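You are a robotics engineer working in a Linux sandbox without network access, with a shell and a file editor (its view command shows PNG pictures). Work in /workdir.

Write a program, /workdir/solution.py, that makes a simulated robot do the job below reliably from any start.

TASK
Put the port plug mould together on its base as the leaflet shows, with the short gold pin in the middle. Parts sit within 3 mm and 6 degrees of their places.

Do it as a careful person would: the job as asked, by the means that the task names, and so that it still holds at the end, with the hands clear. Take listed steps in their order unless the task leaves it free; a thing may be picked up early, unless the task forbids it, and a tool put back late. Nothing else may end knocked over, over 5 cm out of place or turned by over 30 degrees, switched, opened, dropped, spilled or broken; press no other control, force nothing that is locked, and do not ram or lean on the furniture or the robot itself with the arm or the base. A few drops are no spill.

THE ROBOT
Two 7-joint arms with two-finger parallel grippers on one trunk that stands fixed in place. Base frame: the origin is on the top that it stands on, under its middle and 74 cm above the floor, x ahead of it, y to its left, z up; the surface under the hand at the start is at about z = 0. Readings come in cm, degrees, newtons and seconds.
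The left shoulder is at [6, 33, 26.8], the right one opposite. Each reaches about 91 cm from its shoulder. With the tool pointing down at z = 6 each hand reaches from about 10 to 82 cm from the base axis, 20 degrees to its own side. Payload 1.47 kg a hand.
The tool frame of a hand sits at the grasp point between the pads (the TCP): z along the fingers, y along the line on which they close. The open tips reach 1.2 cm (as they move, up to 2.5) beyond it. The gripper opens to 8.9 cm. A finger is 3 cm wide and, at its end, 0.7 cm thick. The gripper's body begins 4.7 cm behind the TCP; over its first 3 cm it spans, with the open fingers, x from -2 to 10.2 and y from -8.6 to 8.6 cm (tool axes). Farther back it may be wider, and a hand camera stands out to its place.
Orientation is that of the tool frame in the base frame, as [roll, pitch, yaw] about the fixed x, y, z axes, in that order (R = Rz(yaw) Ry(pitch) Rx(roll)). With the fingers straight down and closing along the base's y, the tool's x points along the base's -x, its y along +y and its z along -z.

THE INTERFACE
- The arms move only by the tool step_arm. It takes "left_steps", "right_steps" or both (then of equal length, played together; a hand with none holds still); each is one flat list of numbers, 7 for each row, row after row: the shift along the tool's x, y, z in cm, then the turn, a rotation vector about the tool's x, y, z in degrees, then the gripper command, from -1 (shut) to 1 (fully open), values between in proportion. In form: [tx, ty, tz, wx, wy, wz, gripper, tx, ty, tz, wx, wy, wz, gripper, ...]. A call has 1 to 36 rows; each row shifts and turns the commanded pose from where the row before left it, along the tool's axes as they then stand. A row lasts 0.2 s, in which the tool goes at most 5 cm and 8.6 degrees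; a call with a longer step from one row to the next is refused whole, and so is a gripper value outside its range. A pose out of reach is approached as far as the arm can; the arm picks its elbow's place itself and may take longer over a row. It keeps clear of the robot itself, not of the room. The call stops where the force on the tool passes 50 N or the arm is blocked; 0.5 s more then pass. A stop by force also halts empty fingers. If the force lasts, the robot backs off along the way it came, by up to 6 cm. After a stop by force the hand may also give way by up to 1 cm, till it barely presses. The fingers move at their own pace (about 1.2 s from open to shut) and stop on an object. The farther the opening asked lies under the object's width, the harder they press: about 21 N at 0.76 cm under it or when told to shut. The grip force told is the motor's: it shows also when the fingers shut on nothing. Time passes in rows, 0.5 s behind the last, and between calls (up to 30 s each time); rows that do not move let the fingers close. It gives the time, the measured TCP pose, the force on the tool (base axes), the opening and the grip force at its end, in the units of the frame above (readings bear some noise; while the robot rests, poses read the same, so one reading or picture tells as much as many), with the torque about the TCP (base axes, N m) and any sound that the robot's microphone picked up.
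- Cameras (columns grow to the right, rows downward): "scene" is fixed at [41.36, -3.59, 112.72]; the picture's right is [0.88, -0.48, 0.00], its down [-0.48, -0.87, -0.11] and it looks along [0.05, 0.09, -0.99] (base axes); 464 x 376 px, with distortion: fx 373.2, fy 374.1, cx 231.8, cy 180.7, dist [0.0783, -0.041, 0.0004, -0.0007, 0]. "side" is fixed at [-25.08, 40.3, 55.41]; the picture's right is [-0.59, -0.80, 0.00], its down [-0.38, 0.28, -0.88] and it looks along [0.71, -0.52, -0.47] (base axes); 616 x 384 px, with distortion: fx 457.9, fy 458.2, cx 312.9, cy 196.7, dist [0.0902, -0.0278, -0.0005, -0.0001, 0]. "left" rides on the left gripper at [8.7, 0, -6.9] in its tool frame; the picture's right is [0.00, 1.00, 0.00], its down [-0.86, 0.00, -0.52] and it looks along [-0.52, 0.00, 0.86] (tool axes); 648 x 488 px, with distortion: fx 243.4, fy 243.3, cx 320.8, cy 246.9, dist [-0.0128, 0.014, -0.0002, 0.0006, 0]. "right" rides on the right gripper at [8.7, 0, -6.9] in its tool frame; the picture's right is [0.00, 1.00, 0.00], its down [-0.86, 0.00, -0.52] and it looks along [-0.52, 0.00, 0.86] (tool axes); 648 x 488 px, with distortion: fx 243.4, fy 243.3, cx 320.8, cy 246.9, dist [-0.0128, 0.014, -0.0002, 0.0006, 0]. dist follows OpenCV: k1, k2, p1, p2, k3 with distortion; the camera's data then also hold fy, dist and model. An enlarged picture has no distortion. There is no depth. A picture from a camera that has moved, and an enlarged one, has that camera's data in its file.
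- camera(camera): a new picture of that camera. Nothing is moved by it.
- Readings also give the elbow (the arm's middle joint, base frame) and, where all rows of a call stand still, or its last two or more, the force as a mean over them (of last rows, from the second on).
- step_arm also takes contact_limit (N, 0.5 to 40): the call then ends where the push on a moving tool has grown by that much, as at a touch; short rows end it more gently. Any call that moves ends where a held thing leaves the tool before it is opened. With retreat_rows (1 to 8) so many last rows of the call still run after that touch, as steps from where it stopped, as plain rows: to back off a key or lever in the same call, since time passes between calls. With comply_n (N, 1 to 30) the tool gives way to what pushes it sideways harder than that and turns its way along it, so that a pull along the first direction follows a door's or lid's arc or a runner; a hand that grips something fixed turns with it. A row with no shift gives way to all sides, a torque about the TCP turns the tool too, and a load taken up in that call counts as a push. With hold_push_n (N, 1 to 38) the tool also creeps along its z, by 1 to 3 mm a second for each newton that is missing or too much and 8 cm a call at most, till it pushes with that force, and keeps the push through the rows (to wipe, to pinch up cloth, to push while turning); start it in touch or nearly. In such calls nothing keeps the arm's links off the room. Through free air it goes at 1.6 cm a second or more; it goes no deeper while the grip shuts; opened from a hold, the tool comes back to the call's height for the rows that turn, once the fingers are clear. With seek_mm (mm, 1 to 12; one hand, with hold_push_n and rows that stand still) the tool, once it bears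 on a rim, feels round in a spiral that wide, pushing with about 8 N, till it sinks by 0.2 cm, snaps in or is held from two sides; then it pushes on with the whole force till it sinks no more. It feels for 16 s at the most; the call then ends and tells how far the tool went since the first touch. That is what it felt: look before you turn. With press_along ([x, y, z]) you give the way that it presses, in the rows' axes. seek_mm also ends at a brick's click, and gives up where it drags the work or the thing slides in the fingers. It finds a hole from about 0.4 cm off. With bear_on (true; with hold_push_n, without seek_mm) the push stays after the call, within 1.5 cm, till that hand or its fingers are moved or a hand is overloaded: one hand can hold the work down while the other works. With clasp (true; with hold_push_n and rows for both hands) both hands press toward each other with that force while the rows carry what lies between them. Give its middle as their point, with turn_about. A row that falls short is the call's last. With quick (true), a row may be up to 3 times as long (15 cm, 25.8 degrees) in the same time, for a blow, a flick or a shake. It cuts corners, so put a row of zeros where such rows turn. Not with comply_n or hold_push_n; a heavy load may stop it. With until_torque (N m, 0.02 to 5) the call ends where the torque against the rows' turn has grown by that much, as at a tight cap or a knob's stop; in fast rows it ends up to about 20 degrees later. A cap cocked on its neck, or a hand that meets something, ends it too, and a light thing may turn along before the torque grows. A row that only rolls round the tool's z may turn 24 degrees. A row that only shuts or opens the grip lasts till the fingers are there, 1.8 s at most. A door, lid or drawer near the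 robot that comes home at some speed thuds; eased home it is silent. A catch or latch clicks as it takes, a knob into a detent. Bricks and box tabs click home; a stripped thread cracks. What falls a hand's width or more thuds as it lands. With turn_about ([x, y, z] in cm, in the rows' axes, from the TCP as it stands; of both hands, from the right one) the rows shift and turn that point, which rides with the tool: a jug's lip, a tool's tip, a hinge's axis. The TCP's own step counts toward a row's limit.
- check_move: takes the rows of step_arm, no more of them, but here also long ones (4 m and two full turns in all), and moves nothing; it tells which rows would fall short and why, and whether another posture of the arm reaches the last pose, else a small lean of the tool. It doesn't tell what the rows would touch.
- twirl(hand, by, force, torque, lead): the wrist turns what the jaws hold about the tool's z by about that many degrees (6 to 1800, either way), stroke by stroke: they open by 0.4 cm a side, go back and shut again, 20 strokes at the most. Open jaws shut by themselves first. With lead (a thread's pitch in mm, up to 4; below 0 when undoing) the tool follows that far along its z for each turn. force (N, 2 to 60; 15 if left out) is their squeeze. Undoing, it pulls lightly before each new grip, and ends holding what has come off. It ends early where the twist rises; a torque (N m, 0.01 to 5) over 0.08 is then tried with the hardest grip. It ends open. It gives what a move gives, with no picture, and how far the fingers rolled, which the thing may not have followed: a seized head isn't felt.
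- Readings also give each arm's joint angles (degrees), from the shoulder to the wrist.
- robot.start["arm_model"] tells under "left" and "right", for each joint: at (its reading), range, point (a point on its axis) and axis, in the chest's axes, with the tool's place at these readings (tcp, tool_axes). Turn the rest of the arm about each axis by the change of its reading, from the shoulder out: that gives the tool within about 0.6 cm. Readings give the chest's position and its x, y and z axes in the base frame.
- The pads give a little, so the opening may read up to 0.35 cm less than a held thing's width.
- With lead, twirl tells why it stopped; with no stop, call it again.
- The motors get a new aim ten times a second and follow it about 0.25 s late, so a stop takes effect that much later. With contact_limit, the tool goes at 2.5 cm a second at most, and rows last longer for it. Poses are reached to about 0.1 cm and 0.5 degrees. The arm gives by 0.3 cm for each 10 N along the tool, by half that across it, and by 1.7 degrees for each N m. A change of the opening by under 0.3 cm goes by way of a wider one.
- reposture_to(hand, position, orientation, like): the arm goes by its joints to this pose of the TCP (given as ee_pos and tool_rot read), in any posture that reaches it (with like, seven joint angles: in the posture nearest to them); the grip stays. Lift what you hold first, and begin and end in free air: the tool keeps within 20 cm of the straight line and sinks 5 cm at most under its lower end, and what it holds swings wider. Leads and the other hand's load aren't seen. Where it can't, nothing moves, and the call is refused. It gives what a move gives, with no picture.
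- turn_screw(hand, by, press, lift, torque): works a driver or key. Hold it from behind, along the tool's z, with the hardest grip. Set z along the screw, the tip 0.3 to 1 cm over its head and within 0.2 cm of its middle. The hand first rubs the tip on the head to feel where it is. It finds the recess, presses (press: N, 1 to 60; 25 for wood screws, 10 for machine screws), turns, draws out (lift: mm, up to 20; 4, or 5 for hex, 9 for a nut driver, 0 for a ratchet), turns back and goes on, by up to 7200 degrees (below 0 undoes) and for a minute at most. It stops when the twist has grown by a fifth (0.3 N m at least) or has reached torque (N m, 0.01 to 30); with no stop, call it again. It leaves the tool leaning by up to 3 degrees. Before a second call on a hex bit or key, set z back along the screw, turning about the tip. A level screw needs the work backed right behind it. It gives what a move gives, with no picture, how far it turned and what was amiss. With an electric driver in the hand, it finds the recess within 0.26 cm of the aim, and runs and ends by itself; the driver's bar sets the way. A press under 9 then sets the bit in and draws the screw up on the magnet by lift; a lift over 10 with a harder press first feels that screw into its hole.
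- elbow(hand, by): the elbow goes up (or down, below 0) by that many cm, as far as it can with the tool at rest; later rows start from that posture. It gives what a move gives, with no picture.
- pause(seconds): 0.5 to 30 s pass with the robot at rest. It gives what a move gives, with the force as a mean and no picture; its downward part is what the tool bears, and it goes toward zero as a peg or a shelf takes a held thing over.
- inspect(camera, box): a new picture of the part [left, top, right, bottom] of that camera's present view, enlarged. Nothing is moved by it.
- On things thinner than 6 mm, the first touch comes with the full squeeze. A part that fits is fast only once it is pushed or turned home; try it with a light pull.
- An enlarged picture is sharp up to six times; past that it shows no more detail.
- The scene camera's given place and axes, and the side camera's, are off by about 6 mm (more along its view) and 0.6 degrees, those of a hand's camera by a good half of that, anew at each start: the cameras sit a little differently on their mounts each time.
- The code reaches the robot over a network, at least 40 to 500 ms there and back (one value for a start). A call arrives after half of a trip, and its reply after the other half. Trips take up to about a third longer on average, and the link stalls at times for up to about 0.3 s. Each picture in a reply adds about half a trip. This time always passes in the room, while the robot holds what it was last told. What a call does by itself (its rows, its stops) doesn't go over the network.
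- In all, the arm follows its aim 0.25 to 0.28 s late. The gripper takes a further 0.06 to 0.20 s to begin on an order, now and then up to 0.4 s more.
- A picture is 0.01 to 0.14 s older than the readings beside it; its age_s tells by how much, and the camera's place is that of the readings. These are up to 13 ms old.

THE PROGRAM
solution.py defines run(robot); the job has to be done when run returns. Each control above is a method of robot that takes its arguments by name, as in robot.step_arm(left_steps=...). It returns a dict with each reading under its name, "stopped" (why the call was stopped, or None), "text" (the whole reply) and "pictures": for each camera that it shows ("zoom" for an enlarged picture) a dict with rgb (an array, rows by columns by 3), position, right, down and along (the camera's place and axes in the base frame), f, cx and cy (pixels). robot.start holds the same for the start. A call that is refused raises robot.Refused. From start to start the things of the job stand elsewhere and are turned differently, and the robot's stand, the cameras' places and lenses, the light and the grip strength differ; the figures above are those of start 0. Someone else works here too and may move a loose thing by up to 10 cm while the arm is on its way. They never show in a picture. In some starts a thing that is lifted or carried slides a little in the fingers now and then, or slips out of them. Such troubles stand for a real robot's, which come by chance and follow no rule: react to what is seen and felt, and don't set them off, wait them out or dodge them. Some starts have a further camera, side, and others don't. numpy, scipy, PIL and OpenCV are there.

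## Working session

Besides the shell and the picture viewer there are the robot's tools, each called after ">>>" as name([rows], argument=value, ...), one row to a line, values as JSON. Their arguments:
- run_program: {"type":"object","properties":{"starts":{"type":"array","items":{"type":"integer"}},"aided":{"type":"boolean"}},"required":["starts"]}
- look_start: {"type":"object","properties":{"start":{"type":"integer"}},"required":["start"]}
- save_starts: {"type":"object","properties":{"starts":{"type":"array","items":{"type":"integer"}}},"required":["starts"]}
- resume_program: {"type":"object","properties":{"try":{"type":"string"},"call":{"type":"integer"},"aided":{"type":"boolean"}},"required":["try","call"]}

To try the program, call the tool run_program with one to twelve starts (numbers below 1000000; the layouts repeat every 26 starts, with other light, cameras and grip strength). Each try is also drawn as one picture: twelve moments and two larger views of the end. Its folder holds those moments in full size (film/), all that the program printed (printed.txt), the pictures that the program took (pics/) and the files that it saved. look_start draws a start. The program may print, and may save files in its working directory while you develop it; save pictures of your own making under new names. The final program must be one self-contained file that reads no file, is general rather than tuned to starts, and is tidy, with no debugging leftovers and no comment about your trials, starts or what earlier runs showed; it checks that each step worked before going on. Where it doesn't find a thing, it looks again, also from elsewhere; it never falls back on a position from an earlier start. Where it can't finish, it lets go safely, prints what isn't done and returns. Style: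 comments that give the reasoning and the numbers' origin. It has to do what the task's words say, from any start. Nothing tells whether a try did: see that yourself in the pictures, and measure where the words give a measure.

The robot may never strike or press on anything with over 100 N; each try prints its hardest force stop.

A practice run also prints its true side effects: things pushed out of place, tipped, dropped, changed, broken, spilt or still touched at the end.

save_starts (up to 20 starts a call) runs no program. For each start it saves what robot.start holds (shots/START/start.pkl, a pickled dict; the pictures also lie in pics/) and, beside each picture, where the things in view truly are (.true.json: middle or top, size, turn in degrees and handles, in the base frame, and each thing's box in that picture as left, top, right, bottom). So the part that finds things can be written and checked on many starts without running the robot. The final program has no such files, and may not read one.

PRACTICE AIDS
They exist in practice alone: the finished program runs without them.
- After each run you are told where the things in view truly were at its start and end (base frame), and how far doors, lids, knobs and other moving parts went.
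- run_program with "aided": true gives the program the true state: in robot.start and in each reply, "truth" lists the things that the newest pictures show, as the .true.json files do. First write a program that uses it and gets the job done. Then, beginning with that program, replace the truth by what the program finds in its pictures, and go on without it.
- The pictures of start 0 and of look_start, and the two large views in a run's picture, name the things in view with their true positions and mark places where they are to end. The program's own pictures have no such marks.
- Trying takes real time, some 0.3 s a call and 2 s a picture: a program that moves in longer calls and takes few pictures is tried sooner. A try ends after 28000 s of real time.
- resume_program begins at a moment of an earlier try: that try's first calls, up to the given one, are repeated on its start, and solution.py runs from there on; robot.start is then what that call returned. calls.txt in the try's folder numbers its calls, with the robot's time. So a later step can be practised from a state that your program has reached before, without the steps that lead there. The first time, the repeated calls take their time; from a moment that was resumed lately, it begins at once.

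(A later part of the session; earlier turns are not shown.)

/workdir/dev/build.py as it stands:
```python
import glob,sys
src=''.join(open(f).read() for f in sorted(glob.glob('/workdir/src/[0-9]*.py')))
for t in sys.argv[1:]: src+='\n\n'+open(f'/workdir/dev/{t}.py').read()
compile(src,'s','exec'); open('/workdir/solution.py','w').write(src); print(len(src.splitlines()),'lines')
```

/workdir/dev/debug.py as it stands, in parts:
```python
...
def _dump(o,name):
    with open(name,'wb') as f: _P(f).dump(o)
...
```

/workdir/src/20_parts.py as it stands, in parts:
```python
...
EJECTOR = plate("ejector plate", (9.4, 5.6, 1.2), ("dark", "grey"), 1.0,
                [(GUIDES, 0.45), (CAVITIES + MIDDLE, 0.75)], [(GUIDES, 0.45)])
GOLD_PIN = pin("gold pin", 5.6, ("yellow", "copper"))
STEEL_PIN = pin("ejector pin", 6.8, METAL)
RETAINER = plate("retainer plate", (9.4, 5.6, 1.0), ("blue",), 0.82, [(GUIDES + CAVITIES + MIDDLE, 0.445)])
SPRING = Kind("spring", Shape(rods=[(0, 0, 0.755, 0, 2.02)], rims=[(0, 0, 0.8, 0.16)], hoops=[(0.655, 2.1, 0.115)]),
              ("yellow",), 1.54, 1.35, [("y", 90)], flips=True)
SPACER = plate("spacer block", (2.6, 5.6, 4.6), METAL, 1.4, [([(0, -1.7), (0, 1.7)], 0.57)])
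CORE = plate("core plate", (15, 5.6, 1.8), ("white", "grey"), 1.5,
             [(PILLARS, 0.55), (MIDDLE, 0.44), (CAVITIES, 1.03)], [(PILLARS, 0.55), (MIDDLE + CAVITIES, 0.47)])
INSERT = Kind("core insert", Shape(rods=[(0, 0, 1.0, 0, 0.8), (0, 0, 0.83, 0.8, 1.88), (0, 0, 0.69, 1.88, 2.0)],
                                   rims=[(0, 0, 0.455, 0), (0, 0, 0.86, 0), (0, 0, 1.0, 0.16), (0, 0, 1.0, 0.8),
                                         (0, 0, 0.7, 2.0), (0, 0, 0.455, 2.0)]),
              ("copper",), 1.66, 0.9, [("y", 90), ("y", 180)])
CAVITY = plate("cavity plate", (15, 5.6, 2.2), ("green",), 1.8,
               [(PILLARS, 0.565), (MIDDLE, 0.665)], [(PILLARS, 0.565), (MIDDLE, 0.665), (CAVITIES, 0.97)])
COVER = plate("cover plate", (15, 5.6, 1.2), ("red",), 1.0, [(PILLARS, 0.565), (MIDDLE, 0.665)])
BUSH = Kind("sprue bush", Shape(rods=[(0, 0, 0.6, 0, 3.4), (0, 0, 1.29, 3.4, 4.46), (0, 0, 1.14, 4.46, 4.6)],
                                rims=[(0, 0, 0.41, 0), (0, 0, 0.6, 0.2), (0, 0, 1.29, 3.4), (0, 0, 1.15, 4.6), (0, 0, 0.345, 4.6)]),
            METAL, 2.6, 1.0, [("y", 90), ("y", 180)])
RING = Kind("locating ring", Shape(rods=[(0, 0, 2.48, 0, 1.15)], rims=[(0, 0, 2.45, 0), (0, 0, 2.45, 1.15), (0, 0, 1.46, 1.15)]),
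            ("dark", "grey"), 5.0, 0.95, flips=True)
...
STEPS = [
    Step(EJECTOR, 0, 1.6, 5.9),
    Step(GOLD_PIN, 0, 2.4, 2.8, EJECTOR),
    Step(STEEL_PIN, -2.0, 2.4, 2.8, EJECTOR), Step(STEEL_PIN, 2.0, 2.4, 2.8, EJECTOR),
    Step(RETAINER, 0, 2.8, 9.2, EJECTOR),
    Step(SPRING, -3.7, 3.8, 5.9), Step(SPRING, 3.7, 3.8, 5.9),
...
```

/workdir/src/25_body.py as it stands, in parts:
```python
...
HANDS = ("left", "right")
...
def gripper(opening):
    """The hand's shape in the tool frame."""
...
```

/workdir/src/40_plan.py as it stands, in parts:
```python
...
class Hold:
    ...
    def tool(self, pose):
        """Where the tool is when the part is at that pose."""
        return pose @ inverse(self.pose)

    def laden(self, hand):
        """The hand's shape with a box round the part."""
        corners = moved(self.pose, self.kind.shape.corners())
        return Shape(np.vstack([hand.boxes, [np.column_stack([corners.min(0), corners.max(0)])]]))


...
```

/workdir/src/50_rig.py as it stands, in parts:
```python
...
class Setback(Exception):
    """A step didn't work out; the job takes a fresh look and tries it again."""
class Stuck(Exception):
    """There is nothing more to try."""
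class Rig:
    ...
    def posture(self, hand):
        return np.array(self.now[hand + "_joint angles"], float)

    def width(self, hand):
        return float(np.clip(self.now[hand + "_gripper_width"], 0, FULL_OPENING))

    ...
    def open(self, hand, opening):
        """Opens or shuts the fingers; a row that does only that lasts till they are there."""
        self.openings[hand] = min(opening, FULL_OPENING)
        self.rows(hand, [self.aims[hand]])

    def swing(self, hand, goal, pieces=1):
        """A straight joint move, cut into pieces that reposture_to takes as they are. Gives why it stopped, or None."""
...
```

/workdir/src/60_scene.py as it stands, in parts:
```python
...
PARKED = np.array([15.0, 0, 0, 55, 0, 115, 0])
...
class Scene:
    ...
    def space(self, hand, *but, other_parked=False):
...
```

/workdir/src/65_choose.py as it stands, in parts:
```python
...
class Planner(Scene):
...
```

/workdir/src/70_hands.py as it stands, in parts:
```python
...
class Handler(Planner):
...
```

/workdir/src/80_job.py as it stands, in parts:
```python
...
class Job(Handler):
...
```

View /workdir/tmp/a.png

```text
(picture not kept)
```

```bash
cd /workdir; export OMP_NUM_THREADS=1; python3 dev/build.py; (timeout 500 python3 tmp/t55.py 0 30 > tmp/o1.txt 2>&1 &) ; timeout 500 python3 tmp/t55.py 30 60 > tmp/o2.txt 2>&1; sleep 5; cat tmp/o1.txt tmp/o2.txt | cut -c1-200
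```

```text
2512 lines
0 L22 k8 spacer block r1 (-5.8,-7.9) z0.0  <put  l t60 w5.6 r0 t30 1s> <seat  l t0 w5.6 0s>
1 L12 k7 spacer block r1 (14.3,-8.2) z0.0  <put  r t60 w5.6 r0 t30 1s> <seat  r t0 w5.6 0s>
2 L21 k3 ejector pin r1 (13.2,7.7) z4.0  <put  r t60 w0.8 r0 t33 1s> <seat  r t0 w0.8 0s>
3 L21 k1 gold pin r0 (6.1,-6.2) z0.0  <seat  r t0 w0.8 1s>
4 L18 k14 sprue bush r0 (7.9,-9.7) z0.0  <seat  r t0 w2.6 1s>
5 L17 k11 core insert r1 (-0.8,6.9) z0.0  <put  r t31 w2.0 r1 t31 1s> <put  r t60 w1.7 r0 t39 1s> <seat  r t0 w1.7 1s>
6 L11 k7 spacer block r2 (25.3,-7.5) z0.0  <put  r t30 w2.6 r0 t60 1s> <seat  r t0 w5.6 0s>
7 L24 k8 spacer block r0 (23.1,4.4) z4.0  <put  r t0 w5.6 r0 t0 1s> <seat  r t0 w5.6 0s>
8 L18 k5 spring r1 (17.4,4.1) z0.0  <put  r t30 w1.5 r0 t60 1s> <seat  l t0 w1.5 0s>
9 L10 k11 core insert r2 (14.0,-5.0) z0.0  <put  r t60 w2.0 r1 t21 1s> <put  r t60 w1.7 r0 t39 1s> <seat  r t0 w1.7 0s>
10 L20 k14 sprue bush r1 (16.3,-12.0) z0.0  <put  r t30 w2.6 r0 t49 1s> <seat  r t0 w2.6 1s>
11 L3 k2 ejector pin r1 (16.2,8.7) z0.0  <put  r t60 w0.8 r0 t33 1s> <seat  r t0 w0.8 0s>
12 L15 k3 ejector pin r1 (13.7,0.4) z0.0  NONE 8s
13 L23 k11 core insert r2 (-3.8,-0.3) z8.0  <put  r t60 w2.0 r1 t21 2s> <put  r t60 w1.7 r0 t39 1s> <seat  r t0 w1.7 0s>
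14 L3 k11 core insert r1 (4.0,6.3) z0.0  <put  r t15 w2.0 r1 t15 1s> <put  r t60 w1.7 r0 t39 1s> <seat  r t0 w1.7 1s>
15 L24 k8 spacer block r1 (9.9,-8.2) z0.0  <put  r t0 w5.6 r1 t0 2s> <put  r t30 w5.6 r0 t60 1s> <seat  r t0 w5.6 0s>
16 L14 k7 spacer block r1 (19.3,0.8) z0.0  <put  r t60 w5.6 r0 t30 1s> <seat  r t0 w5.6 0s>
17 L19 k11 core insert r1 (16.1,-8.2) z0.0  <put  r t60 w1.7 r0 t39 1s> <seat  r t0 w1.7 1s>
18 L23 k5 spring r1 (-3.2,8.6) z0.0  <put  l t60 w1.5 r0 t30 1s> <seat  l t0 w1.5 0s>
19 L15 k6 spring r1 (16.1,-3.8) z0.0  <put  r t60 w1.5 r0 t30 1s> <seat  r t0 w1.5 0s>
20 L23 k3 ejector pin r1 (18.5,14.3) z4.0  <put  r t60 w0.8 r0 t33 1s> <seat  r t0 w0.8 0s>
21 L7 k10 core insert r2 (-4.2,6.6) z0.0  <put  r t60 w2.0 r1 t21 1s> <put  r t60 w1.7 r0 t39 1s> <seat  r t0 w1.7 0s>
22 L20 k5 spring r1 (24.4,-6.5) z0.0  <put  r t30 w1.5 r0 t60 1s> <seat  r t0 w1.5 1s>
23 L0 k8 spacer block r2 (0.0,10.9) z0.0  <put  r t60 w2.6 r0 t30 1s> <seat  r t0 w5.6 1s>
24 L9 k5 spring r1 (17.9,-0.1) z0.0  <put  r t30 w1.5 r0 t60 1s> <seat  r t0 w1.5 0s>
25 L13 k2 ejector pin r1 (23.2,12.7) z0.0  <put  r t30 w0.8 r0 t63 1s> <seat  r t0 w0.8 0s>
26 L22 k6 spring r1 (14.9,4.6) z0.0  <put  r t0 w2.2 r1 t0 2s> <put  r t60 w1.5 r0 t30 1s> <seat  r t0 w1.5 0s>
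27 L0 k8 spacer block r0 (-4.9,11.1) z0.0  <seat  r t0 w5.6 0s>
28 L17 k11 core insert r2 (-1.6,1.8) z8.0  <put  r t60 w2.0 r1 t21 1s> <put  r t60 w1.7 r0 t39 1s> <seat  r t0 w1.7 0s>
29 L24 k1 gold pin r1 (11.9,-3.3) z0.0  <put  r t0 w0.8 r1 t0 3s> <put  l t60 w0.8 r0 t34 0s> <seat  l t0 w0.8 0s>
30 L2 k3 ejector pin r0 (11.3,2.2) z0.0  <seat  r t0 w0.8 0s>
31 L14 k14 sprue bush r2 (22.6,-10.4) z0.0  <put  r t60 w1.2 r1 t41 1s> <put  r t30 w2.6 r0 t49 1s> <seat  r t0 w2.6 1s>
32 L22 k2 ejector pin r1 (14.1,12.6) z4.0  <put  r t60 w0.8 r0 t33 1s> <seat  r t0 w0.8 0s>
33 L22 k6 spring r1 (-2.5,-7.4) z0.0  <put  l t60 w1.5 r0 t30 1s> <seat  l t0 w1.5 0s>
34 L1 k1 gold pin r1 (21.0,8.8) z0.0  <put  r t0 w0.8 r1 t0 1s> <put  r t60 w0.8 r0 t34 1s> <seat  r t0 w0.8 0s>
35 L2 k5 spring r1 (11.4,-1.0) z4.6  <put  r t0 w1.5 r1 t0 3s> <put  r t60 w1.5 r0 t30 2s> <seat  r t0 w1.5 2s>
36 L9 k2 ejector pin r1 (6.9,6.5) z0.0  <put  r t45 w0.8 r1 t45 1s> <put  r t60 w0.8 r0 t33 1s> <seat  r t0 w0.8 0s>
37 L4 k10 core insert r2 (3.7,-6.2) z0.0  <put  r t60 w2.0 r1 t21 1s> <put  r t60 w1.7 r0 t39 1s> <seat  r t0 w1.7 1s>
38 L6 k6 spring r0 (17.2,-0.9) z0.0  <seat  r t22 w1.5 3s>
39 L25 k7 spacer block r1 (2.8,-10.2) z0.0  <put  l t60 w5.6 r0 t30 1s> <seat  l t0 w5.6 0s>
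40 L14 k10 core insert r2 (6.3,1.7) z8.0  <put  r t60 w2.0 r1 t21 1s> <put  r t60 w1.7 r0 t39 1s> <seat  r t0 w1.7 0s>
41 L17 k14 sprue bush r1 (7.0,7.3) z0.0  <put  r t0 w1.2 r1 t0 1s> <put  r t60 w2.6 r0 t19 1s> <seat  r t0 w2.6 1s>
42 L2 k10 core insert r2 (10.0,6.1) z0.0  NONE 109s
43 L13 k8 spacer block r2 (13.7,6.8) z0.0  <put  l t50 w2.6 r0 t40 1s> <seat  l t0 w5.6 0s>
44 L17 k2 ejector pin r1 (16.8,6.9) z0.0  <put  r t15 w0.8 r1 t15 1s> <put  r t60 w0.8 r0 t33 1s> <seat  r t0 w0.8 0s>
45 L24 k7 spacer block r1 (20.5,15.6) z0.0  <put  r t30 w5.6 r0 t60 1s> <seat  r t0 w5.6 0s>
46 L13 k14 sprue bush r0 (17.5,11.3) z0.0  <seat  r t0 w2.6 1s>
47 L2 k10 core insert r0 (-7.6,-7.7) z0.0  <seat  r t0 w1.7 1s>
48 L3 k5 spring r1 (14.7,-0.3) z0.0  <put  r t60 w1.5 r0 t30 1s> <seat  r t0 w1.5 1s>
49 L1 k5 spring r1 (6.8,-6.1) z0.0  <put  r t58 w2.2 r1 t58 2s> <put  l t60 w1.5 r0 t30 1s> <seat  l t0 w1.5 1s>
50 L20 k10 core insert r0 (-0.1,2.8) z3.8  NONE 47s
51 L9 k14 sprue bush r2 (22.1,-5.7) z0.0  <put  r t60 w1.2 r1 t41 1s> <put  r t60 w2.6 r0 t19 1s> <seat  r t0 w2.6 1s>
52 L25 k8 spacer block r0 (38.4,4.4) z0.0  <seat  l t0 w5.6 0s>
53 L19 k1 gold pin r1 (11.8,7.2) z0.0  <put  r t30 w0.8 r0 t64 1s> <seat  r t0 w0.8 0s>
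54 L8 k3 ejector pin r1 (12.2,7.5) z0.0  <put  r t60 w0.8 r0 t33 0s> <seat  r t0 w0.8 0s>
55 L25 k11 core insert r2 (-3.3,-7.6) z0.0  <put  r t60 w2.0 r1 t21 1s> <put  r t60 w1.7 r0 t39 1s> <seat  r t0 w1.7 0s>
56 L9 k10 core insert r1 (23.4,-14.4) z0.0  <put  r t0 w2.0 r1 t0 1s> <put  r t60 w1.7 r0 t39 1s> <seat  r t0 w1.7 0s>
57 L1 k8 spacer block r2 (17.6,1.2) z0.0  <put  r t60 w2.6 r0 t30 1s> <seat  r t0 w5.6 0s>
58 L13 k5 spring r0 (4.8,-9.7) z0.0  <seat  r t0 w1.5 1s>
59 L20 k7 spacer block r1 (-0.1,13.6) z0.0  <put  l t60 w5.6 r0 t30 1s> <seat  l t0 w5.6 0s>
```

```bash
cd /workdir; cat > dev/exp9.py <<'E'
# ---- experiment: the whole job, with parts let go on purpose (starts 1000..1999 only) ----
_START=int(_os.getcwd().split('start')[-1].split('_')[0]); _RNG=np.random.default_rng(_START); _JOB=[None]; _T0=_time.time(); _LIMIT=2100
_PLAN={k:_RNG.choice(['lift','way','mould'],p=[.65,.15,.2]) for k in range(16) if 1000<=_START<2000 and _RNG.random()<0.28}
_NAMES={'cavity plate':CAVITY,'core insert':INSERT,'core plate':CORE,'cover plate':COVER,'ejector pin':STEEL_PIN,'ejector plate':EJECTOR,'locating ring':RING,'retainer plate':RETAINER,'return spring':SPRING,'spacer block':SPACER,'sprue bush':BUSH,'sprue puller':GOLD_PIN}
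_ji=Job.__init__
def _j(s,robot): _ji(s,robot); _JOB[0]=s
Job.__init__=_j
def _truth(kind,tag='TRUTH'):
    for t in _RIG[0].robot.__dict__.get('truth',[]):
        if _NAMES.get(t['name']) is kind: log('NOTE',tag,t['name'],t['centre'],'tilt',t.get('tilt'),'yaw',t.get('yaw'),t.get('foot_top_z'))
def _due(s,mode): return s.held and s.held.kind is STEPS[len(s.placed)].kind and _PLAN.get(len(s.placed))==mode
def _drop(s):
    mode=_PLAN.pop(len(s.placed)); log('NOTE DROP',s.held.kind.name,mode,_p(s.rig.tool(s.hand))); print('DROP',s.held.kind.name,mode)
    s.rig.open(s.hand,s.hold.width+(0.6 if _RNG.random()<0.5 else 2)); s.rig.open(s.hand,0); raise Setback('let go on purpose')
_travel=Scene.travel
def _t(s,hand,posture):
    if _due(s,'way') and hand==s.hand and posture is not PARKED:
        rig=s.rig; shape=s.hold.laden(gripper(rig.width(hand))); start=rig.posture(hand)
        route=s.space(hand).route(start,posture,shape,s.chance)
        if route:
            at=_RNG.uniform(0.05,0.95)*len(route); i=int(at)
            for via in route[:i]: rig.swing(hand,via)
            a=([start]+route)[i]; rig.swing(hand,a+(route[i]-a)*(at-i)); _drop(s)
    return _travel(s,hand,posture)
Scene.travel=_t
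_back=Handler.back_out
def _b(s):
    was=s.below; _back(s)
    if was and _due(s,'lift'): _drop(s)
Handler.back_out=_b
_lu=Handler.line_up
def _u(s,step,visit):
    if _due(s,'mould') and (s.below or _RNG.random()<0.4): _drop(s)
    return _lu(s,step,visit)
Handler.line_up=_u
def _state(s): _dump(dict(loose=s.loose,placed=s.placed,base=s.base,room=s.room,hand=s.hand,q={h:s.rig.posture(h) for h in HANDS}),f'state{_N[0]:04d}.pkl')
_search=Scene.search
def _sv(s,kind):
    log('NOTE SEARCH',kind.name,{k.name:v for k,v in s.lost.items()})
    _search(s,kind)
    log('NOTE FOUND',[(_p(p.pose),p.middle,p.rest,round(p.slant),round(float(p.foot),2)) for p in s.loose if p.kind is kind]); _truth(kind); _state(s)
Scene.search=_sv
_choose=Planner.choose
def _c(s,step):
    try: return _choose(s,step)
    except Setback: _state(s); raise
Planner.choose=_c
_rest=Rig.rest
def _rs(s):
    if _time.time()-_T0>_LIMIT and not _os.path.exists('late'): open('late','w'); raise Stuck('out of real time')
    _rest(s)
Rig.rest=_rs
E
python3 dev/build.py debug exp9; python3 -c "
import numpy as np
for s in list(range(1014,1024))+[1025,1026]:
    r=np.random.default_rng(s); print(s,s%26,{k:str(r.choice(['lift','way','mould'],p=[.65,.15,.2])) for k in range(16) if r.random()<0.28})"
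```

```text
2636 lines
1014 0 {5: 'mould', 14: 'lift'}
1015 1 {3: 'lift', 4: 'lift', 8: 'lift', 14: 'mould'}
1016 2 {0: 'lift', 10: 'way'}
1017 3 {4: 'lift', 8: 'lift', 15: 'lift'}
1018 4 {12: 'way', 15: 'lift'}
1019 5 {0: 'lift', 3: 'way', 4: 'lift', 10: 'mould', 11: 'lift', 12: 'mould'}
1020 6 {2: 'way', 3: 'lift', 10: 'mould', 15: 'lift'}
1021 7 {1: 'mould', 2: 'lift', 9: 'lift'}
1022 8 {0: 'mould', 7: 'way', 12: 'way', 14: 'mould'}
1023 9 {5: 'lift', 6: 'way', 9: 'lift'}
1025 11 {2: 'lift', 3: 'lift', 5: 'lift', 7: 'mould', 11: 'lift', 14: 'lift'}
1026 12 {0: 'lift', 1: 'lift', 5: 'way', 10: 'way', 11: 'lift', 15: 'lift'}
```

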